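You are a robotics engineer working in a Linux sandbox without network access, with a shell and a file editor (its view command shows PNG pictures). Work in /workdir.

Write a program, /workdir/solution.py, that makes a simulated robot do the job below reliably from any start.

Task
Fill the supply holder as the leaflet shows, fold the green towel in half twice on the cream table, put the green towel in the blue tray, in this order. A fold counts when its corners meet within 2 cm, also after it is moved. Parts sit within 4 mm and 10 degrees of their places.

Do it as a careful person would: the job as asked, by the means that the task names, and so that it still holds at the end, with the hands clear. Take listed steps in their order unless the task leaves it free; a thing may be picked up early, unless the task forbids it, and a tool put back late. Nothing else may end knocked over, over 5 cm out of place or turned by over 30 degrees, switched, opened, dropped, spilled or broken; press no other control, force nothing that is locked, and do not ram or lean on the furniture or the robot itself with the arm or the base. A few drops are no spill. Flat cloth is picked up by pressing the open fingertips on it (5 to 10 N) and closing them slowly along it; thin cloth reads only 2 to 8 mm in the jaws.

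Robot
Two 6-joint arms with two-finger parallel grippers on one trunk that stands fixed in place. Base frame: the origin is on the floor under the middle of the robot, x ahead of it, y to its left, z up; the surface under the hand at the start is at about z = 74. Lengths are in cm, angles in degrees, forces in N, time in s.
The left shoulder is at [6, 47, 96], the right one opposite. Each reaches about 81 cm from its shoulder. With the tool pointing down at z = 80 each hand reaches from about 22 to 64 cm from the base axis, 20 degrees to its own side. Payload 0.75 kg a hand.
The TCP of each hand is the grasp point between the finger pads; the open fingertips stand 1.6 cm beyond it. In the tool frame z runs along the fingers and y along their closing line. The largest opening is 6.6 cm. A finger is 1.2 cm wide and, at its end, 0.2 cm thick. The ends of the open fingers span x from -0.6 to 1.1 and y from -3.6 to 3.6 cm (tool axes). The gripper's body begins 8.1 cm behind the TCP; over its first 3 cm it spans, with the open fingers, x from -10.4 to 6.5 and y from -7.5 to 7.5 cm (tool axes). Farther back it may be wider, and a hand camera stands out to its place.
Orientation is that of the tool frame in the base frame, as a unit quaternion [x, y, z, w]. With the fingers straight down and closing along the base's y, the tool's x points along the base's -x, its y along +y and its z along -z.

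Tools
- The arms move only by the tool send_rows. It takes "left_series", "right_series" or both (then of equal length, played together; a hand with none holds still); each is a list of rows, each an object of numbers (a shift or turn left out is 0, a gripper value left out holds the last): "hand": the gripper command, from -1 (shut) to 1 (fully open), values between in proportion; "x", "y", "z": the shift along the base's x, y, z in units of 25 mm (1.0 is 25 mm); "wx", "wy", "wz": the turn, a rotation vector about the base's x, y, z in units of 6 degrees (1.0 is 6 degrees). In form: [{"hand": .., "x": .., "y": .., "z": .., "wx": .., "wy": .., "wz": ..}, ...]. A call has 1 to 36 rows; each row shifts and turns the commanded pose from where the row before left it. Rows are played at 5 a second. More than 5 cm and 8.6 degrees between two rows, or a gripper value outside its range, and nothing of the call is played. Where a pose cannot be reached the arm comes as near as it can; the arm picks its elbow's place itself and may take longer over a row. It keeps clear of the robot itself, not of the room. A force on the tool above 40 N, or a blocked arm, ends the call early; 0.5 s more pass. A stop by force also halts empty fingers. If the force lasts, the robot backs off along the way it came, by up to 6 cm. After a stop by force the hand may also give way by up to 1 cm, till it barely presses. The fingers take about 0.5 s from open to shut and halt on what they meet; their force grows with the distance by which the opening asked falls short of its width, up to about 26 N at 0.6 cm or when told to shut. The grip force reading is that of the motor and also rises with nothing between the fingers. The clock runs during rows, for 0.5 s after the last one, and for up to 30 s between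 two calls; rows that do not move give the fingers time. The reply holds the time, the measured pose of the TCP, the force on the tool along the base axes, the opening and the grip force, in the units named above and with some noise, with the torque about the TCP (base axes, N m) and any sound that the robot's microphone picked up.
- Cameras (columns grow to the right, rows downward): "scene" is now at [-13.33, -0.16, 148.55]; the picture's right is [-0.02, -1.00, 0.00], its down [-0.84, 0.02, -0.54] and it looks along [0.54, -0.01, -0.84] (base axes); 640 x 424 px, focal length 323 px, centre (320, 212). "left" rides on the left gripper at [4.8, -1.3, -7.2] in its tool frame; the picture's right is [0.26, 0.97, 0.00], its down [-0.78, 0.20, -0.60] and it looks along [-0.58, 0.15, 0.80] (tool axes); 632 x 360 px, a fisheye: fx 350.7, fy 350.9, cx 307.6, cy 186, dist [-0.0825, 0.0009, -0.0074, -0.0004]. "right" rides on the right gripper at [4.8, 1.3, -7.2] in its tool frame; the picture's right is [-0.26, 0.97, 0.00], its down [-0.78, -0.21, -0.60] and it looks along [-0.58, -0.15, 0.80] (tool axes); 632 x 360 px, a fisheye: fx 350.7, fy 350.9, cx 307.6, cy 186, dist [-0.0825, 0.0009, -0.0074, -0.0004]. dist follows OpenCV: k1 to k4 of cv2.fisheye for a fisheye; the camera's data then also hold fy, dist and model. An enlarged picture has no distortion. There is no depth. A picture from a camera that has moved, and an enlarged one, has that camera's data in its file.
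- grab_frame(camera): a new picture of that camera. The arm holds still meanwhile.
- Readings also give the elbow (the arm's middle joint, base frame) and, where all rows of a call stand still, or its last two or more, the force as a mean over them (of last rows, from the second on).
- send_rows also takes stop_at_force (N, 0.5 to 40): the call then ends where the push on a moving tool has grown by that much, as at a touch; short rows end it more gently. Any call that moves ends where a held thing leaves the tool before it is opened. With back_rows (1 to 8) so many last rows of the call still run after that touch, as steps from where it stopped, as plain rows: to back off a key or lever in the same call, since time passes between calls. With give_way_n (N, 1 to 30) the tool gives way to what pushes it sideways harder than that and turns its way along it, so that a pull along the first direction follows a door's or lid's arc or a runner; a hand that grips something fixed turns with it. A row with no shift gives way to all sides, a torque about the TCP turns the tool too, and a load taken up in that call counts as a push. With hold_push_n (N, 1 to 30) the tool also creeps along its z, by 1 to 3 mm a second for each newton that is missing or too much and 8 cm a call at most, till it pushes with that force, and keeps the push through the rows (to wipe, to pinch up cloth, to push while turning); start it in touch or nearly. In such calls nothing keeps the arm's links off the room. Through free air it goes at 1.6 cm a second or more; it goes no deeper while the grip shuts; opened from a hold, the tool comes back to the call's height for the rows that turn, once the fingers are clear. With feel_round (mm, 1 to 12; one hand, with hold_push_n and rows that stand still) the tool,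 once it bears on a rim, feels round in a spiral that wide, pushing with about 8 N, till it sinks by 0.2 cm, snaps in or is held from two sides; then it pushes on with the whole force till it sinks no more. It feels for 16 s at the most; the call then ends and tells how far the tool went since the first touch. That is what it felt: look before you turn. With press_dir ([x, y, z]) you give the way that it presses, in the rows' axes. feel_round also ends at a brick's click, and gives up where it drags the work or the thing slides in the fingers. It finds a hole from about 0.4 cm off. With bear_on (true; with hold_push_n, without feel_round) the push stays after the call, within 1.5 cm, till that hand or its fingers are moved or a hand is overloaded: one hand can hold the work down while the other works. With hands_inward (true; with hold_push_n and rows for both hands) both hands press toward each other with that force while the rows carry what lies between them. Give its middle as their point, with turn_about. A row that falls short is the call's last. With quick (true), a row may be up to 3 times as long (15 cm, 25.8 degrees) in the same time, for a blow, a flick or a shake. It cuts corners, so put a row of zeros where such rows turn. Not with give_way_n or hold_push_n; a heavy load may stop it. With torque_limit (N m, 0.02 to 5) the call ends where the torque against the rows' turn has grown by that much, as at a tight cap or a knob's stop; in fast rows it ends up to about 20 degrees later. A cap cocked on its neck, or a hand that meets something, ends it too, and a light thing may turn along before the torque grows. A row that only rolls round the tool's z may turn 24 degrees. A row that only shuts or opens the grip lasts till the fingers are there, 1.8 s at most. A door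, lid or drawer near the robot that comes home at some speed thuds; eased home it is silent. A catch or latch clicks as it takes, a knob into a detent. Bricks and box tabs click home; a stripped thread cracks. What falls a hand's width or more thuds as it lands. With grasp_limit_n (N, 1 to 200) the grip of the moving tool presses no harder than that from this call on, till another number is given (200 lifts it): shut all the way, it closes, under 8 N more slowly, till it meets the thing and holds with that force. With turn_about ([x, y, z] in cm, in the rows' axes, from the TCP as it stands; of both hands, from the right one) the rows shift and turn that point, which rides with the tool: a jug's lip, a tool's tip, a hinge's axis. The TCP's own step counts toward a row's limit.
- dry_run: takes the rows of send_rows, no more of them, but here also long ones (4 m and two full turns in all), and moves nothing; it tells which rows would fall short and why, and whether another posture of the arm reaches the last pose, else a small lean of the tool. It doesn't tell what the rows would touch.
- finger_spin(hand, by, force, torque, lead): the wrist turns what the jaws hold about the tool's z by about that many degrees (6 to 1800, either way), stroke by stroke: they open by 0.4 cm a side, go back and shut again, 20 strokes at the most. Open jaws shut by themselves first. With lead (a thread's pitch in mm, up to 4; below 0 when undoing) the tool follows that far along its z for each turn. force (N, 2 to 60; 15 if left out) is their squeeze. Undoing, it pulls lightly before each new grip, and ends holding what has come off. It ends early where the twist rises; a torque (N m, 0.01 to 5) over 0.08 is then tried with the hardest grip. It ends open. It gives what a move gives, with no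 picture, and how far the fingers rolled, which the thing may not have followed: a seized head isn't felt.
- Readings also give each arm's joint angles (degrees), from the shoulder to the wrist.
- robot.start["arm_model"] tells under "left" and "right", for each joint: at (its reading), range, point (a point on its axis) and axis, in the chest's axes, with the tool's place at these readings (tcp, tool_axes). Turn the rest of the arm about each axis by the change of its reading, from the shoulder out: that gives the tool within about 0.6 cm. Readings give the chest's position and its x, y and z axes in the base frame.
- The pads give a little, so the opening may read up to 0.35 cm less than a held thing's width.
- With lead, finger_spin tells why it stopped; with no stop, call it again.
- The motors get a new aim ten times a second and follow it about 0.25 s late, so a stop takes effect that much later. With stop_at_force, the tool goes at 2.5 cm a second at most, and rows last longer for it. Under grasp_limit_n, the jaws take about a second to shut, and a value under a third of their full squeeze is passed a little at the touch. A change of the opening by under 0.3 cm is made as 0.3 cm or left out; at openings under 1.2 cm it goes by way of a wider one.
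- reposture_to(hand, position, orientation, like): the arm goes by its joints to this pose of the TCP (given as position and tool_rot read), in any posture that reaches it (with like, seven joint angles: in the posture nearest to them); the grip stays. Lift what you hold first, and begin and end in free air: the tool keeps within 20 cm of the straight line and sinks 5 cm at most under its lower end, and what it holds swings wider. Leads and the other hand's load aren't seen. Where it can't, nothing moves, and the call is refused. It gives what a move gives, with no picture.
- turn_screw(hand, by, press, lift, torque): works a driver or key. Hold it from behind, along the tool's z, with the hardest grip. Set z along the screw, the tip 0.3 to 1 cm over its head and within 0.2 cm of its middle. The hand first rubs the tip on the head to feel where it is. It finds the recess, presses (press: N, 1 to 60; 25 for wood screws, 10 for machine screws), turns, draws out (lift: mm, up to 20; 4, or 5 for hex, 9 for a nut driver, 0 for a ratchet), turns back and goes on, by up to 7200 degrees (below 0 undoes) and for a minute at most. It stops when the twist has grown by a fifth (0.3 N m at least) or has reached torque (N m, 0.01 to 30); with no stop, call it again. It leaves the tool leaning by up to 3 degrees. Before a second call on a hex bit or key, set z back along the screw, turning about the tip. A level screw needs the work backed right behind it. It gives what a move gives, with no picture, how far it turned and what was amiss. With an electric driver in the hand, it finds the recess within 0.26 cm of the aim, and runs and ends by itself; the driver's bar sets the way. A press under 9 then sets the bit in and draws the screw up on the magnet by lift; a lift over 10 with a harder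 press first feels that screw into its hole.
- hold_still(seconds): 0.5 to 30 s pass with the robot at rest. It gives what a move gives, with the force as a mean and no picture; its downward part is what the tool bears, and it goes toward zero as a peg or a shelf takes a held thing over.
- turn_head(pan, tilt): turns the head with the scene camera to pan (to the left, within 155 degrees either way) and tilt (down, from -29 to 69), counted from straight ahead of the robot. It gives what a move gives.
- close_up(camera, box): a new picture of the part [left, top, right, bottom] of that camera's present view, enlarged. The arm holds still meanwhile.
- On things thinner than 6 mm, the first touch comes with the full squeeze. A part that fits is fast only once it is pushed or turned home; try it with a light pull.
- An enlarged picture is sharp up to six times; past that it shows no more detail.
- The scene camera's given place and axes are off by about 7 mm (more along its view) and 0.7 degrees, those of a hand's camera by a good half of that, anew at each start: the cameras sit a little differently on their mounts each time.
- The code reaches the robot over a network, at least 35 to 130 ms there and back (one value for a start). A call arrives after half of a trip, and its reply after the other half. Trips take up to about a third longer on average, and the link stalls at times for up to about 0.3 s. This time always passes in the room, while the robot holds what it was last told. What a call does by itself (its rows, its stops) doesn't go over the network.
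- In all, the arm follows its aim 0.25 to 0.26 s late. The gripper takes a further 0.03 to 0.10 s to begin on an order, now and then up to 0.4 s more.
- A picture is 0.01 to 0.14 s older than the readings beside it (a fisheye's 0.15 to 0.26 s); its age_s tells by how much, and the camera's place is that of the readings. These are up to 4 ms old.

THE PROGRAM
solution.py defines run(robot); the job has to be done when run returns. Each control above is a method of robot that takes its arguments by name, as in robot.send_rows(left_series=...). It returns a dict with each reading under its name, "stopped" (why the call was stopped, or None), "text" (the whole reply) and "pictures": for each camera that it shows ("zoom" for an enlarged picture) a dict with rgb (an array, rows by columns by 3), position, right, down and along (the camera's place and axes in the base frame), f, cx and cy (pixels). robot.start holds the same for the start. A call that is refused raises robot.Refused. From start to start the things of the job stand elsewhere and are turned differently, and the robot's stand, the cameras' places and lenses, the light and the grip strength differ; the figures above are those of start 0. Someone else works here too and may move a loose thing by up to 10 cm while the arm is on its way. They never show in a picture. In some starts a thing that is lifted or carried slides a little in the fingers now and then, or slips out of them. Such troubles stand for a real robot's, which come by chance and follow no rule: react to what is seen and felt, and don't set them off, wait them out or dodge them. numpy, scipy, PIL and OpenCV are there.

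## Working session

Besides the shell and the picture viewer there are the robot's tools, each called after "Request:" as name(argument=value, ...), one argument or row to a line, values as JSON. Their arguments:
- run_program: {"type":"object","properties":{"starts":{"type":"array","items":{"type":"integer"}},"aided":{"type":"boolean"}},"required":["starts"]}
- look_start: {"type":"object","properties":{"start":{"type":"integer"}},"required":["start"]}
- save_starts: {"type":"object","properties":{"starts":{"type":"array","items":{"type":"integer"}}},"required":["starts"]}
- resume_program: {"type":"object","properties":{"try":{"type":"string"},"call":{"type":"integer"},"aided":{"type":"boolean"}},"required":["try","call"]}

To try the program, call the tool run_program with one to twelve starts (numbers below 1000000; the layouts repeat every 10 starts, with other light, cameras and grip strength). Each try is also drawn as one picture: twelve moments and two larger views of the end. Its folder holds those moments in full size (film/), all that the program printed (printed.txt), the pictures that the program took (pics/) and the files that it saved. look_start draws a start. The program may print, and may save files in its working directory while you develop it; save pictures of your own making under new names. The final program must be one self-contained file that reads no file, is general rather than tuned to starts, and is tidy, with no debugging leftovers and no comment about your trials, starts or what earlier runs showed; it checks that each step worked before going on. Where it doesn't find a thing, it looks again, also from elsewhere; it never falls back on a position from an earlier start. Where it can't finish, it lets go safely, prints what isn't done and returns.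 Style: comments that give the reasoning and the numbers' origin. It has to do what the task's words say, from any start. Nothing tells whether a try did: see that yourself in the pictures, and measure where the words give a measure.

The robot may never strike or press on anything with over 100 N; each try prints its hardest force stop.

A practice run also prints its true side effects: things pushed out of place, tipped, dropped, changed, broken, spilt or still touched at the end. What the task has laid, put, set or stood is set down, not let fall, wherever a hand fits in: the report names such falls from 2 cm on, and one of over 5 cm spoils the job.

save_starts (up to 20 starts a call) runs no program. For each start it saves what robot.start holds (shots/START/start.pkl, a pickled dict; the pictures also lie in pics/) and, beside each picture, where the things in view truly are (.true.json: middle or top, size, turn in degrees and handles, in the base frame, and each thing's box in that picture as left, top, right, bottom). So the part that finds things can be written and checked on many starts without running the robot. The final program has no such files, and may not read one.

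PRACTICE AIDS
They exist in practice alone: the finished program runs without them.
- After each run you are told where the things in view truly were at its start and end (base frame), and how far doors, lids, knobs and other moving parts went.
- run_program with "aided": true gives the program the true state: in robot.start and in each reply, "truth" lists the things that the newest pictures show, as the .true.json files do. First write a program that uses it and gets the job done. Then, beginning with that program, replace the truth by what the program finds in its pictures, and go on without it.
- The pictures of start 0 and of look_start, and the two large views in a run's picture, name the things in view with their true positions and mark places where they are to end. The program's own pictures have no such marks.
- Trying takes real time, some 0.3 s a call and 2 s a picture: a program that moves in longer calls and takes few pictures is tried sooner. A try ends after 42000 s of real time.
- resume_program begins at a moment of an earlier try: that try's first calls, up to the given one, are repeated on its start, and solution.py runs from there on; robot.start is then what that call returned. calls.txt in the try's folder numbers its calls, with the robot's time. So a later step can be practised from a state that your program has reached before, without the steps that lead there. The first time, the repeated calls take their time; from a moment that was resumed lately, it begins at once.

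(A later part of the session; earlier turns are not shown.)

View /workdir/pics/a.png

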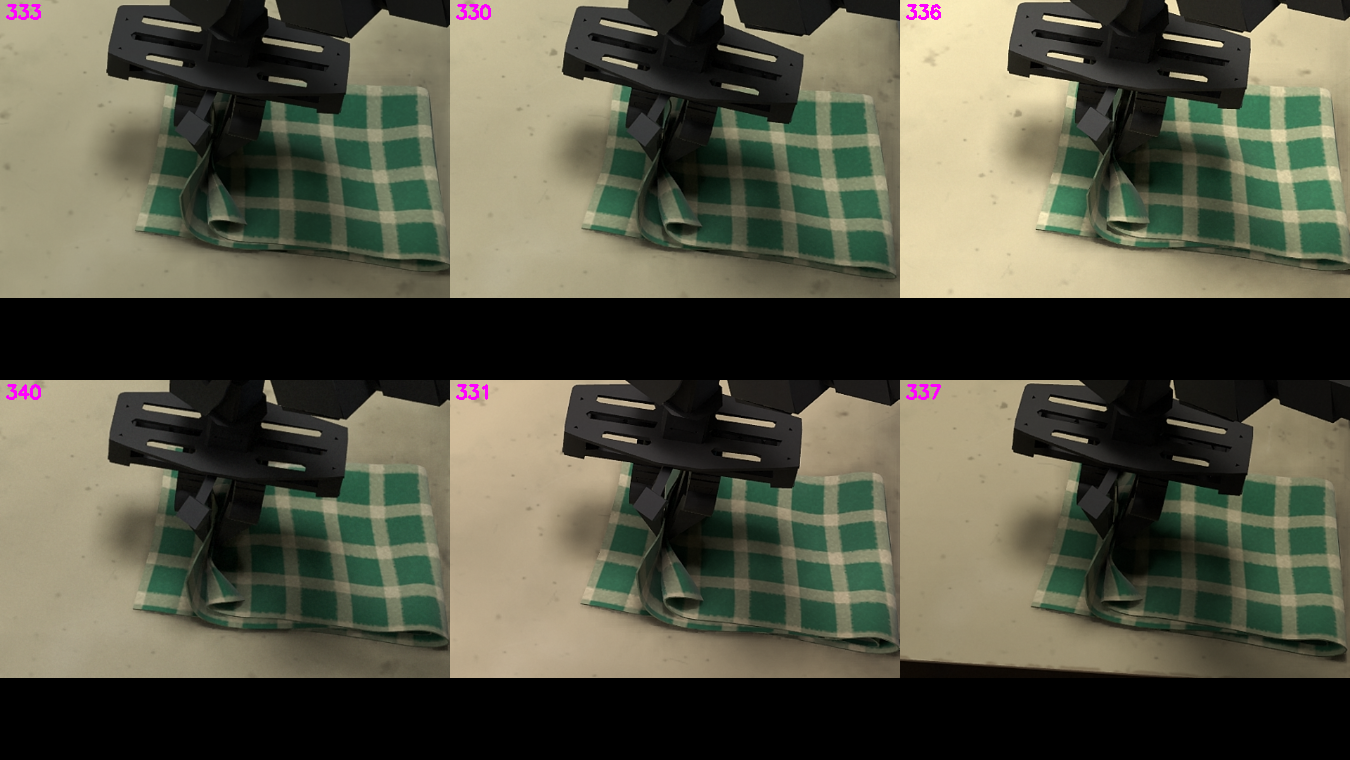

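```bash
cd /workdir; ls; wc -l src/*.py; cat src/60_cloth.py
```

```text
build.sh
dev
mont.py
pics
runs
shots
solution.py
src
src_v1
start0
  136 src/10_geometry.py
  304 src/15_things.py
  287 src/20_robot.py
  131 src/30_calib.py
  205 src/40_survey.py
  227 src/50_fill.py
  294 src/60_cloth.py
   37 src/90_main.py
 1621 total

# ---------------------------------------------------------------- folding the towel

LAYER = 0.1   # thickness of the pressed cloth, and what each layer adds twice to the reading of the shut jaws
# Above the usual 5 to 10 N: some of the push is lost to the joints' friction, and both fingers have to bear.
PRESS = 16
PINCH = 5.2   # opening for the first crease: wider, the fingers gather a lopsided double pleat; narrower, they slip


class Folder:
    """Folds the towel and takes it to the tray.

    The cloth is stiff and slippery: held by its corners it curls. So the first fold is made by lifting the
    towel along the crease, and the second by carrying one end of the taut strip over to the other.
    """

    def __init__(self, rig, table_edge, tray):
        self.rig, self.arms = rig, (rig.left, rig.right)
        self.near = max(table_edge + 2.0, 32.0)   # the folded towel's near side: close to the robot, for its reach
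        # Its middle after the first fold, so that a finger fits between its right end and the tray.
        self.middle = np.clip(tray.pos[1] + Tray.HALF[1] + 5 + TOWEL_SIZE[1] / 2, 0, 4)

    def carry(self, paths, speed=12):
        """Move with cloth in the fingers. A move stops when the cloth settles flatter in them, so go on from there."""
        for _ in range(4):
            arm, poses = next(iter(paths.items()))
            points = [arm.pose()[0]] + [pos for pos, _ in poses]
            stopped = self.rig.move(paths, speed)
            here = arm.pose()[0]
            log('  carried',[(a.pose()[0]-p[-1][0],a.width) for a,p in paths.items()],stopped and stopped[:50]) #DEV
            if not stopped and norm(here - points[-1]) < 2.5:
                return
            leg = np.argmin([norm(here - a) + norm(b - here) - norm(b - a) for a, b in zip(points, points[1:])])
            leg = min(leg + (not stopped), len(poses) - 1)   # no stop: that pose was out of reach
            paths = {arm: poses[leg:] for arm, poses in paths.items()}

    def press(self, arms, rows=({},) * 6, **options):
        """Play rows for one or both hands while their fingertips bear on what is under them."""
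        series = {f"{arm.side}_series": list(rows) for arm in arms}
        return self.rig.call("send_rows", **series, press_dir=[0, 0, -1], **{"hold_push_n": PRESS, **options})["stopped"]

    def touch_down(self, goals, opening, **options):
        """Set the fingertips of one or both hands down at these (point, tool axes) and keep them pressed."""
        for height, speed in ((2.2, 8), (1.1, 5)):
            self.rig.move({arm: [tips(point, height, axes)] for arm, (point, axes) in goals.items()}, speed, opening)
            opening = None
        self.press(goals, bear_on=True, **options)

    def level(self, arms):
        """Half a degree of tilt leaves one finger in the air; giving way to the torque brings both to bear."""
        self.press(arms, bear_on=True, give_way_n=3)
        log('  level',[(tipof(a),rotvec(a.pose()[1]@DOWN.T),a.reading('force'),a.reading('ft_torque')) for a in arms]) #DEV

    def close(self, arms, opening, steps=np.zeros((11, 6)), **options):
        """Shut the pressed fingers slowly, while the hand makes these steps (turn, shift)."""
        rest = list(zip(np.linspace(opening, 0, 12)[1:], steps))
        # The call ends early whenever the pleat gives, as if something had left the fingers: go on from there.
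        while rest and self.press(arms, [{"hand": hand_value(w), **row(step)} for w, step in rest] + [{}],
                                  grasp_limit_n=200, **options):
            log('  closing',self.rig.state['stopped'][:60],[a.width for a in arms]) #DEV
            rest = [(w, step) for w, step in rest[1:] if w < max(arm.width for arm in arms) - 0.1]
        self.rig.call("send_rows", **{f"{arm.side}_series": [{"hand": -1}] for arm in arms})
        log('  shut',[(tipof(a),a.width,rotvec(a.pose()[1]@DOWN.T)) for a in arms]) #DEV
        if min(arm.width for arm in arms) < 0.15:
            raise Setback("the fingers have not caught the cloth")

    def sweep(self, seen, edge, inward, axes, pin, thickness, wind):
        """Gather all layers at an edge: the outer finger slides on the bare table and pushes them against the
        inner one, which stands still on them, pin cm from the edge. Pinched from above, only the top layer would come."""
        arm, across, opening = self.rig.right, np.cross(inward, UP), min(pin + 0.7, FULL)
        tilts = np.minimum(np.degrees(np.arctan2(thickness, np.linspace(opening, 0, 12))), 8)
        def rep(name): #DEV
            t,R,w=tipof(arm),arm.pose()[1],arm.width; e=[t+sg*w/2*R[:,1]*np.sign(R[:,1]@inward) for sg in (1,-1)] #DEV
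            log('  SW',name,'w',w,'tilt',round(float(rotvec(R@axes.T)@across),1),'in',round(float((e[0]-edge)@inward),2),'out',round(float((e[1]-edge)@inward),2),'F',round(-(inward@arm.reading('force')),1),arm.reading('force')[2],'T',round(-(across@arm.reading('ft_torque')),2)) #DEV
        point, tilted = edge + inward * (pin - opening / 2), rot(across * tilts[0]) @ axes
        arm.go(tips(point, 5.5, tilted), speed=17, opening=opening)
        check_unmoved(self.rig, seen.view, seen.outline, "green", "towel")
        self.touch_down({arm: (point, tilted)}, opening)
        self.level([arm])
        rep('level'); record(arm,'level',edge=edge,inward=inward) #DEV
        # The soft arm has to be wound up against the outer finger's friction, and tilted to keep that finger down.
        early = wind * (np.arange(11) < 3) / 3
        self.close([arm], opening, [np.r_[across * tilt, inward * (shift - TIP * np.radians(tilt))]
                                    for tilt, shift in zip(np.diff(tilts) + 2 * early, opening / 22 + early)])
        rep('end'); record(arm,'shut') #DEV

    def let_out(self, way, step, rows, rise):
        """Undo a sweep: the inner finger pins the layers, so that none slips back while the hem unrolls."""
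        arm = self.rig.right
        self.press([arm], [{}] * 6, hold_push_n=6, bear_on=True)
        record(arm,'pinned'); log('   tip',tipof(arm),arm.reading('force')) #DEV
        self.press([arm], [{"hand": hand_value(w), **row(np.r_[0, 0, 0, step * way])} for w in np.linspace(1.2, 6.4, rows)] + [{}] * 2,
                   hold_push_n=6, bear_on=True)
        record(arm,'opened'); log('   tip',tipof(arm),arm.reading('force'),self.rig.state['stopped']) #DEV
        tcp, axes = arm.pose()
        arm.go((tcp + 7 * UP, axes), (tcp + rise * UP, axes), speed=15)
        return tcp + TIP * axes[:, 2] + arm.width / 2 * way

    def look(self, low, high):
        """What shows of the towel between these two corners on the table."""
        box = block(at(low, TABLE), at(high, TABLE + 3))
        return Towel(self.rig.zoom(box), box)

    def find(self, size, what):
        """The towel, which should now be about this long along x and y."""
        towel = look_for(self.rig, find_towel, "the towel")
        log('SEEN',what,towel.size,towel.corners[:,:2].ravel(),cs(self.rig)); keept(towel); scene(self.rig,what,towel.view) #DEV
        if np.abs(towel.size - size).max() > 3.5:
            raise Trouble(f"the towel does not lie {what}: it measures {towel.size[0]:.0f} by {towel.size[1]:.0f} cm")
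        return towel

    def pinch(self):
        """Pinch the flat towel on its long middle line, 3 cm from each end. Returns both (point, tool axes)."""
        right, towel = self.rig.right, self.find(TOWEL_SIZE, "flat")
        first_sighting(right, towel)
        for y in (-3, -15):   # the right arm's postures in the two later grasps
            xy = (max(self.near + 6, towel.middle[0] - 8), towel.middle[1] + y)
            right.go(right.reachable(xy, 14, DOWN), right.reachable(xy, 9, DOWN), speed=17)
            sight_towel(right, towel)
        ends = (towel.corners[0] + towel.corners[3]) / 2, (towel.corners[1] + towel.corners[2]) / 2
        along, goals = unit(ends[0] - ends[1]), {}
        ahead = np.cross(along, UP)
        for arm, end in zip(self.arms, ends):
            middle = np.mean([towel.edge(end - arm.sign * P['inset'] * along, way) for way in (ahead, -ahead)], axis=0)
            # Pressed down, the soft arm creeps 0.45 cm forward; the half degree takes the excess load off the nearer finger.
            goals[arm] = middle - (0.1 + 0.1 * arm.sign) * ahead, rot(0.5 * along) @ tool(heading(along) - 90 - arm.sign * 90)
        self.rig.move({arm: [tips(point, 14, axes), tips(point, 7, axes)] for arm, (point, axes) in goals.items()}, 17, PINCH)
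        for arm in self.arms:
            sight_towel(arm, towel)
        c0=corners(self.rig) #DEV
        self.rig.move({arm: [tips(point, 5, axes)] for arm, (point, axes) in goals.items()}, 17)
        self.touch_down(goals, PINCH)
        self.level(self.arms)
        self.close(self.arms, PINCH)
        scene(self.rig,'pinched',self.rig.zoom(block(towel.outline.min(0),towel.outline.max(0)+[0,0,3]))); log('PINCH',(corners(self.rig)-c0)[[0,3,1,2],0]) #DEV
        return goals

    def first_fold(self):
        """Lift the towel by its middle line till the halves hang together, and lay them down away from the robot."""
        goals = self.pinch()
        half = norm(self.arms[0].pose()[0] - self.arms[1].pose()[0]) / 2 + 0.1

        def over(arm, x, z, lean):   # x from the crease's place
            return arm.reachable((self.near + 14 + x, self.middle + arm.sign * half), z, rot([0, lean, 0]) @ tool(-arm.sign * 90))

        lay = [(-21, 17, 0), (-21, 14.5, 0), (-12.3, 10.3, 6), (-7.3, 5, 12)]
        self.carry({arm: [tips(point, 6, axes), tips(point, 17, axes)] for arm, (point, axes) in goals.items()})
        scene(self.rig,'hanging',self.rig.zoom(np.mean([g[0] for g in goals.values()],0)+block([-6,-22,0],[6,22,19]))); c=corners(self.rig); log('HANG',c[3]-c[0],c[2]-c[1],[a.width for a in self.arms]) #DEV
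        self.carry({arm: [over(arm, *p) for p in lay] for arm in self.arms})
        self.carry({arm: [over(arm, -3.3, 2.5, 14), over(arm, -1.3, 1.8, 14)] for arm in self.arms})
        self.rig.call("send_rows", **{f"{arm.side}_series": [{"hand": hand_value(2.5)}, {}] for arm in self.arms})
        self.rig.move({arm: [over(arm, 2.7, 2.5, 10), over(arm, 2.7, 10, 0)] for arm in self.arms}, 14)
        self.retire()

    def retire(self):
        """Park both hands by way of the table's near side, well clear of the holder."""
        self.rig.move({arm: [([32, arm.sign * 38, 98], DOWN)] for arm in self.arms}, 17)
        self.rig.park()

    def smooth_crease(self):
        """The first crease stands as a stiff tube, which would buckle aside in the second fold: press it flatter."""
        strip = self.find(TOWEL_SIZE / [2, 1], "folded once")
        ahead, left = strip.axes.T[:2]
        self.rig.move({arm: [([32, arm.sign * 38, 98], DOWN)] for arm in self.arms}, 17, FULL)
        for offsets in ((14, -5), (9.5, -9.5), (5, -14)):
            spots = [strip.edge(strip.middle + y * left, -ahead, 3) + 13.2 * ahead for y in offsets]
            goals = {arm: (spot, arm.reachable(spot, 2, tool(heading(ahead)))[1]) for arm, spot in zip(self.arms, spots)}
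            above = {arm: [tips(spot, 5, axes)] for arm, (spot, axes) in goals.items()}
            self.rig.move(above, 17)
            self.touch_down(goals, None, hold_push_n=12)
            self.rig.move(above, 12)
        self.retire()

    def second_fold(self):
        """Take the strip's right end, draw it up till the left end lies in the middle, and carry it over to that."""
        arm, strip = self.rig.right, self.find(TOWEL_SIZE / [2, 1], "folded once")
        ahead, left = strip.axes.T[:2]
        # Held in its middle, the end stays flat; held off it, the longer side droops.
        end = strip.edge(strip.edge(strip.corners[1] + 5 * ahead + 4 * left, -ahead) + 6.9 * ahead, -left)
        x = end[0]
        guide, leaning = self.rig.left, rot([-20, 0, 0]) @ DOWN
        spot = strip.edge(strip.edge(strip.corners[0] + 5 * ahead - 4 * left, -ahead) + P['gx'] * ahead, left) - 4 * left
        self.rig.move({arm: [([32, -38, 98], DOWN)], guide: [([32, 38, 98], DOWN)]}, 17)
        self.sweep(strip, end, left, tool(heading(ahead)), P['pin2'], P['thick2'], P['wind2'])

        def over(xy, z, lean, turn=0):   # the hand leans to the left
            return arm.reachable(xy, z, rot([0, 0, turn]) @ rot([-lean, 0, 0]) @ DOWN)

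        guide.go(tips(spot, 12, leaning), tips(spot, 5, leaning), speed=17, opening=0)
        self.touch_down({guide: (spot, leaning)}, None, hold_push_n=6)
        height, x = (guide.pose()[0] + TIP * leaning[:, 2])[2] - TABLE, (spot[0] - P['gx'] + 6.9 + x) / 2 + P['xs']
        log('  guide',tipof(guide)-spot,guide.reading('force')) #DEV
        length = spot[1] - end[1] - P['pin2']
        path = ((12.5, 7, 1.5 + P['slack'], -10), (3.5, 13, 3.8 + P['slack'], -20), (-4, 17, 5.6 + P['slack'], -15))
        self.carry({arm: [over((x, y - length + less), z, lean) for y, z, less, lean in path],
                    guide: [tips((x - 6.9 + P['gx'], y), height, leaning) for y, *_ in path]}, speed=9)
        log('  guided',tipof(guide),guide.reading('force')) #DEV
        snap(self.rig,'GUIDED',np.array([x,-15,TABLE+4]),17) #DEV
        guide.go(tips((x, -4), 5, leaning), tips((x - 3, 10), 14, leaning), ([32, 38, 98], DOWN), speed=17)
        snap(self.rig,'HUNG',np.array([x,-15,TABLE+4]),17) #DEV
        tail = self.look((x - 13, -8), (x + 12, 8))
        log('dragged',0,cs(self.rig)); log('  seen',tail.corners[:,:2].ravel()); keept(tail) #DEV
        side = [tail.edge(tail.corners[0] + 5 * AHEAD - back * LEFT, -AHEAD, 0.5) for back in (1.5, 7)]
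        turn = np.clip(heading(side[0] - side[1]) - 91, -12, 12)   # the towel's own edge runs a degree askew
        ahead, left = rot([0, 0, turn]).T[:2]
        # The held end lands a little beyond the hand's line, and the more so the more the drag has turned the tail.
        end = tail.edge(side[0] + (6.2 - 0.03 * turn) * ahead, left)
        log('  turn',round(turn,1),'end',end) #DEV
        self.carry({arm: [over(end - back * left, z, lean, turn) for back, z, lean in ((19.3, 17, 0), (12.3, 11, 10), (6.9, 5.5, 10))]})
        self.carry({arm: [over(end - P['short'] * left, 1.5, -2, turn)]}, speed=8)
        log('  down',tipof(arm)-end); scene(self.rig,'down',self.rig.zoom(end+block([-9,-14,0],[10,4,3]))) #DEV
        self.let_out(left, 0.5, 6, 14)
        arm.go(over(end - 22 * LEFT, 14, 0), speed=17, opening=0)
        corner = self.look((x - 13, -8), (x + 12, 8)).corners[0]
        point = at(corner + 1.3 * ahead - P['pat'] * left, TABLE)
        arm.go(*(tips(point - 2 * left, z, DOWN) for z in (7, 4)), speed=17)
        self.pat(point, DOWN, 2 * left)
        arm.go(tips(point, 7, DOWN), speed=12)
        self.rig.park()

    def pat(self, point, axes, stroke=np.zeros(3)):
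        """The grip leaves the layers' ends bent up: come at them with this stroke and press them flat at the point."""
        arm, floor = self.rig.right, point[2] - TABLE
        log('  before pat',point,cs(self.rig)) #DEV
        arm.go(tips(point - stroke, floor + 3.5, axes), speed=12, opening=0)
        arm.go(tips(point - stroke, floor + 2.2, axes), tips(point, floor + 1.4, axes), speed=5)
        self.press([arm], hold_push_n=6, bear_on=True)
        log('   pat',tipof(arm)-point,arm.reading('force')); record(arm,'pat') #DEV
        arm.go(tips(point, floor + 3.5, axes), speed=12)

    def transfer(self):
        """Lift the folded towel by its open end and lay it into the tray, drawing it towards the robot."""
        arm = self.rig.right
        self.find(TOWEL_SIZE / 2, "folded twice")
        savecal(self.rig,edge=self.near-2); before(self) #DEV
        overview = self.rig.zoom(OVERVIEW)
        tray = look_for(self.rig, find_tray, "the tray", overview).levelled()
        way, side = tray.axes.T[:2]
        rim = tray.world(block(at(-Tray.HALF, 0), at(Tray.HALF + [3, 0], 0)))   # its far wall hides 3 cm of table

        def pose(xy, z, yaw, lean=0):
            return arm.reachable(xy, z, rot([0, 0, heading(way)]) @ rot([0, -lean, 0]) @ tool(yaw))

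        for z in (14, 7):
            arm.go(pose(tray.world([-5, -5, 0]), z, 90), speed=17)
            view = arm.look()
            check_unmoved(self.rig, overview, rim, "blue", "tray")
            sight_thing(arm, view, tray, 1.2)
        arm.go(pose(tray.world([-5, -5, 0]), 16, 90), ([32, -38, 98], DOWN), speed=17)
        pack = self.find(TOWEL_SIZE / 2, "folded twice")
        ahead, left = pack.axes.T[:2]
        end = pack.edge(pack.corners[0] + P['d'] * ahead, left)
        self.sweep(pack, end, -left, arm.reachable(end, 0, tool(heading(ahead)))[1], P['pin'], 0.5, P['wind'])
        start = arm.pose()[0]

        lay = [(19, 22, 15), (18.5, 17, 20), (14, 11.5, 25), (8.5, 7.5, 25), (3, 5.8, 10), (0, 4.8, 0)]   # along the tray, height, lean
        lay = [pose(tray.pos + (x - P['out']) * way + (P['d'] - 6.8) * side, z, 90, lean) for x, z, lean in lay]
        self.carry({arm: [pose(start, 7, 0)]})
        scene(self.rig,'raised',self.rig.zoom(end+block([-9,-14,0],[12,4,8]))); record(arm,'raised') #DEV
        self.carry({arm: [pose(start - 5 * LEFT, 22, 0)]})
        self.carry({arm: [pose((start + lay[0][0]) / 2, 24, 45, 10)] + lay[:2]})
        self.carry({arm: lay[2:5]})
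        self.carry({arm: lay[5:]}, speed=8)
        record(arm,'over'); log('  over',tray.local(tipof(arm))) #DEV
        arm.grip(3, rows=4)
        tcp, axes = arm.pose()
        arm.go((tcp + 7 * UP, axes), speed=12)
        record(arm,'let go'); scene(self.rig,'let go',self.rig.zoom(tray.world(block([-21,-11,0],[8,10,6])))) #DEV
        spot = tray.world([-6, -2.5, 0])
        arm.go(pose(spot, 11, 90), pose(spot, 4, 90), speed=17, opening=0)
        arm.go(pose(spot, 1.8, 90), speed=6)
        self.press([arm], hold_push_n=5, bear_on=True)
        record(arm,'pinned'); log('  pin',tray.local(tipof(arm)),arm.reading('force')) #DEV
        self.press([arm], [row(np.r_[0, 0, 0, (P['out'] - 4) / 14 * way])] * 14 + [{}], hold_push_n=5, bear_on=True)
        record(arm,'drawn'); log('  drawn',tray.local(tipof(arm)),arm.reading('force'),self.rig.state['stopped']) #DEV
        tcp, axes = arm.pose()
        arm.go((tcp + 7 * UP, axes), speed=12)
        scene(self.rig,'drawn',self.rig.zoom(tray.world(block([-16,-11,0],[8,10,6])))); log('WIPED',cs(self.rig)) #DEV
        for x in P['pats']:
            self.pat(tray.world([x, -5.1, Tray.FLOOR]), lay[-1][1], -1.5 * way)
        arm.go(pose(tray.world([-6, -5, 0]), 10, 90), speed=12)
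        record(arm,'patted') #DEV
        arm.go(pose(tray.pos, 16, 90), speed=17)
        self.rig.park()
        scene(self.rig,'end',self.rig.zoom(tray.world(block([-14,-11,0],[0,2,4])))); snap(self.rig,'END',tray.pos) #DEV
        after(self,tray,pose) #DEV

    def check_stowed(self):
        tray = look_for(self.rig, find_tray, "the tray").levelled()
        towel = look_for(self.rig, find_towel, "the towel")
        inside = np.all(np.abs(tray.local(towel.outline)[:, :2]) < Tray.HALF + [2, 1], axis=1)
        log('STOWED',inside.mean(),towel.size) #DEV
        if inside.mean() < 0.95:
            raise Trouble("the towel does not lie within the tray")
```

```bash
cd /workdir; diff dev/cloth_079.py dev/cloth_080.py; cat dev/devlib.py; cat dev/exp49.py; cat build.sh
```

```text
124c124
<             middle = np.mean([towel.edge(end - arm.sign * 3 * along, way) for way in (ahead, -ahead)], axis=0)
---
>             middle = np.mean([towel.edge(end - arm.sign * P['inset'] * along, way) for way in (ahead, -ahead)], axis=0)
126c126
<             goals[arm] = middle - 0.45 * ahead, rot(0.5 * along) @ tool(heading(along) - 90 - arm.sign * 90)
---
>             goals[arm] = middle - (0.1 + 0.1 * arm.sign) * ahead, rot(0.5 * along) @ tool(heading(along) - 90 - arm.sign * 90)
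147,148c147,149
<         self.carry({arm: [tips(point, 6, axes), tips(point, 17, axes)] + [over(arm, *p) for p in lay]
<                     for arm, (point, axes) in goals.items()})
---
>         self.carry({arm: [tips(point, 6, axes), tips(point, 17, axes)] for arm, (point, axes) in goals.items()})
>         scene(self.rig,'hanging',self.rig.zoom(np.mean([g[0] for g in goals.values()],0)+block([-6,-22,0],[6,22,19]))); c=corners(self.rig); log('HANG',c[3]-c[0],c[2]-c[1],[a.width for a in self.arms]) #DEV
>         self.carry({arm: [over(arm, *p) for p in lay] for arm in self.arms})
255,257c256,258
<         lay = [(9.5, 22, 15), (9, 17, 20), (4.5, 11.5, 25), (-1, 7, 25), (-7.5, 3.8, 10), (-9.2, 2, 0)]   # along the tray, height, lean
<         lay = [pose(tray.pos + x * way + (P['d'] - 6.8) * side, z, 90, lean) for x, z, lean in lay]
<         self.carry({arm: [pose(start - P['lift'] * LEFT, 7, 0)]})
---
>         lay = [(19, 22, 15), (18.5, 17, 20), (14, 11.5, 25), (8.5, 7.5, 25), (3, 5.8, 10), (0, 4.8, 0)]   # along the tray, height, lean
>         lay = [pose(tray.pos + (x - P['out']) * way + (P['d'] - 6.8) * side, z, 90, lean) for x, z, lean in lay]
>         self.carry({arm: [pose(start, 7, 0)]})
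260d260
<         record(arm,'hung') #DEV
264,268c264,281
<         pinned = at(self.let_out(way, 0.37, 8, 8) - 0.8 * side, TABLE + Tray.FLOOR)
<         record(arm,'lifted') #DEV
<         for back in P['pats']:
<             self.pat(pinned - back * way, lay[-1][1])
<         arm.go(pose(pinned, 10, 90), speed=12)
---
>         record(arm,'over'); log('  over',tray.local(tipof(arm))) #DEV
>         arm.grip(3, rows=4)
>         tcp, axes = arm.pose()
>         arm.go((tcp + 7 * UP, axes), speed=12)
>         record(arm,'let go'); scene(self.rig,'let go',self.rig.zoom(tray.world(block([-21,-11,0],[8,10,6])))) #DEV
>         spot = tray.world([-6, -2.5, 0])
>         arm.go(pose(spot, 11, 90), pose(spot, 4, 90), speed=17, opening=0)
>         arm.go(pose(spot, 1.8, 90), speed=6)
>         self.press([arm], hold_push_n=5, bear_on=True)
>         record(arm,'pinned'); log('  pin',tray.local(tipof(arm)),arm.reading('force')) #DEV
>         self.press([arm], [row(np.r_[0, 0, 0, (P['out'] - 4) / 14 * way])] * 14 + [{}], hold_push_n=5, bear_on=True)
>         record(arm,'drawn'); log('  drawn',tray.local(tipof(arm)),arm.reading('force'),self.rig.state['stopped']) #DEV
>         tcp, axes = arm.pose()
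>         arm.go((tcp + 7 * UP, axes), speed=12)
>         scene(self.rig,'drawn',self.rig.zoom(tray.world(block([-16,-11,0],[8,10,6])))); log('WIPED',cs(self.rig)) #DEV
>         for x in P['pats']:
>             self.pat(tray.world([x, -5.1, Tray.FLOOR]), lay[-1][1], -1.5 * way)
>         arm.go(pose(tray.world([-6, -5, 0]), 10, 90), speed=12)

# ---- dev helpers
import pickle as _pickle
LOG=open('log.txt','w')
np.set_printoptions(precision=2,suppress=True,linewidth=200)
import time as _time
_T0=_time.time()
def log(*a): print(f'[{_time.time()-_T0:.0f}]',*a,file=LOG,flush=True)
def truth(rig,name):
    for t in rig.state.get('truth',[]):
        if t['name']==name: return t
def st(arm):
    p,R=arm.pose()
    return f"{arm.side} t={arm.rig.state['t']} p={p} w={rotvec(R@DOWN.T)} F={arm.reading('force')} width={arm.width} gf={arm.reading('gripper_force')}"
def fold_err(rig):
    t=truth(rig,'green towel');c=np.array(t['own_corners']);return f"L {c[3]-c[0]} R {c[2]-c[1]} open {t['lies_open']} top {t['top_z']}"
def tipof(a):
    p,R=a.pose(); return p+TIP*R[:,2]
_K=[0]
def keep(view,things,others=(),mask=None):
    im=view.rgb.copy()
    if mask is not None: im[mask>0]=im[mask>0]//2+np.uint8([40,0,0])
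    for t in things:
        for a in seen_edges(view,t,others,mask)[1]: cv2.circle(im,(int(a[0]*16),int(a[1]*16)),11,(0,255,255),-1,cv2.LINE_AA,4)
    _K[0]+=1; cv2.imwrite(f'k{_K[0]:03d}.jpg',im[:,:,::-1])
def tpart(rig,name):
    t=next((t for t in rig.state.get('truth',[]) if all(w in t['name'] for w in name.split())),None)
    return t and (t['centre'],t['tilt'])
def tfoot(rig,part):
    t=next((t for t in rig.state.get('truth',[]) if all(w in t['name'] for w in part.name.split())),None)
    return t and (np.array(t['centre'])-[0,0,part.height/2+74.8],t['tilt'])

def cs(rig,shot=None):
    if shot is not None: rig.zoom(shot+block([-17,-22,0],[17,22,5]))
    t=truth(rig,'green towel')
    if not t: return 'no truth'
    c=np.array(t['own_corners']);return f"{(c[0]).round(1).tolist()}+{(c[1:]-c[0]).round(1).tolist()} max {norm(c[:,None]-c[None]).max():.1f} top {t['top_z']}"
def keept(t):
    im=t.plan.draw(t.view,t.view.rgb)[90:-90,90:-90].copy()
    for a in t.plan.index(t.outline[::3])-90: im[int(np.clip(a[1],0,im.shape[0]-1)),int(np.clip(a[0],0,im.shape[1]-1))]=(255,0,0)
    _K[0]+=1; cv2.imwrite(f'k{_K[0]:03d}.jpg',np.rot90(im.transpose(1,0,2),2)[:,:,::-1])

def snap(rig,name,p,r=12):
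    v=rig.zoom(p+block([-r,-r,0],[r,r,3])); _K[0]+=1; cv2.imwrite(f'k{_K[0]:03d}.jpg',v.rgb[:,:,::-1]); log('SNAP',name,_K[0],cs(rig),round(rig.right.width,2),tipof(rig.right))
def savecal(rig,**k):
    _pickle.dump(dict(k,arms=[{n:getattr(a,n,None) for n in ('sightings','weights','mount','model')} for a in (rig.left,rig.right)],err=rig.scene_error,frame={n:(v if n!='rgb' else None) for n,v in rig.frame.__dict__.items()}),open('cal.pkl','wb'))
def loadcal(robot):
    import base64
    c=_pickle.loads(base64.b64decode(CAL)); st0=dict(robot.start); st0['arm_model']={s:d['model'] for s,d in zip(('left','right'),c['arms'])}
    class R: start=st0
    rig=Rig(R); rig.robot=robot
    for a,d in zip((rig.left,rig.right),c['arms']): a.__dict__.update(d)
    rig.scene_error=c['err']; rig.frame=View.__new__(View); rig.frame.__dict__.update(c['frame'])
    return rig,c
def corners(rig):
    t=truth(rig,'green towel'); return np.array(t['own_corners']) if t else np.zeros((4,3))
SKIP_FILL=False
def shot(arm,name):
    v=arm.view(arm.rig.call("grab_frame",camera=arm.side)["pictures"][arm.side]); _K[0]+=1
    im=v.rgb[:,:,::-1].copy(); cv2.putText(im,f'{name} {arm.width:.2f}',(200,20),0,.6,(255,0,255),2); cv2.imwrite(f'k{_K[0]:03d}.jpg',im); log('SHOT',name,_K[0],arm.width,tipof(arm),cs(arm.rig))
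def saveview(a,name):
    v=a.view(a.rig.call('grab_frame',camera=a.side)['pictures'][a.side]); _pickle.dump({k:x for k,x in v.__dict__.items() if k!='maps'},open(f'{name}_{a.side}.pkl','wb'))
def draw(robot,**k):
    rng=np.random.default_rng(int(abs(robot.start['left_position'][0]*1e4+robot.start['pictures']['scene']['rgb'].sum())))
    return {n:v[rng.integers(len(v))] for n,v in k.items()}
def pat(rig,spots,z=1.0):
    arm=rig.right; pack=look_for(rig,find_towel,'towel'); c=pack.corners
    for a,b in spots:
        p=c[1]+a*AHEAD+b*unit(c[0]-c[1]); R=tool(90)
        arm.go(tips(p,9,R),tips(p,4,R),speed=17,opening=0.3); arm.go(tips(p,z,R),speed=5); log('  pat',tipof(arm),arm.reading('force')); arm.go(tips(p,7,R),speed=12)
    rig.park(); snap(rig,'PATTED',pack.middle)
def after(*a): pass
def cloth_only():
    global SKIP_FILL; SKIP_FILL=True
    def cal(s):
        first_sighting(s.arm,look_for(s.rig,find_towel,'towel')); s.rig.park()
    Filler.calibrate=cal
def rel(rig):
    t=truth(rig,'blue tray'); c=corners(rig)
    return (c[0]-t['centre'])[:2] if t else None

REC=[]
def record(arm,name,**k):
    v=arm.view(arm.rig.call("grab_frame",camera=arm.side)["pictures"][arm.side])
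    REC.append(dict(k,name=name,P=dict(P),width=arm.width,corners=corners(arm.rig),view={n:x for n,x in v.__dict__.items() if n!='maps'}))
    _pickle.dump(REC,open('rec.pkl','wb')); log('REC',name,len(REC)-1,arm.width,cs(arm.rig))
def before(self): pass

SCN=[]
def scene(rig,name,v):
    SCN.append(dict(name=name,corners=corners(rig),tip=tipof(rig.right),view={n:x for n,x in v.__dict__.items() if n!='maps'})); _pickle.dump(SCN,open('scn.pkl','wb'))
_run=run
def run(robot):
    global P,PINCH; cloth_only()
    P=draw(robot,out=[14.3,15.5],inset=[2.4,3.0],w=[4.5,4.8],gx=[6.0],xs=[0.],slack=[2.0],short=[4.0],pin2=[5.3],wind2=[0.3],thick2=[0.11],pat=[1.8],d=[2.5],pin=[6.0],wind=[1.5],pats=[(-7.3,-8.6)]); log('VAR',{k:P[k] for k in('out','inset','w')}); PINCH=P['w']
    _run(robot)
#!/bin/bash
# build.sh final | [CAL=file.pkl] build.sh [extra dev files...]: concatenates the sources into solution.py
cd /workdir
if [ "$1" = final ]; then cat src/*.py | python3 -c "
import sys
ded=None
for l in sys.stdin:
    ind=len(l)-len(l.lstrip())
    if l.rstrip().endswith('#DEV'):
        if l.split('#DEV')[0].rstrip().endswith(':'): ded=ind
        continue
    if ded is not None and l.strip() and ind>ded: l=l[4:]
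    else: ded=None
    sys.stdout.write(l)" > solution.py
else cat src/*.py dev/devlib.py "$@" > solution.py; fi
if [ -n "$CAL" ]; then echo "CAL='$(base64 -w0 $CAL)'" >> solution.py; fi
python3 -c "import ast;ast.parse(open('solution.py').read())"
```

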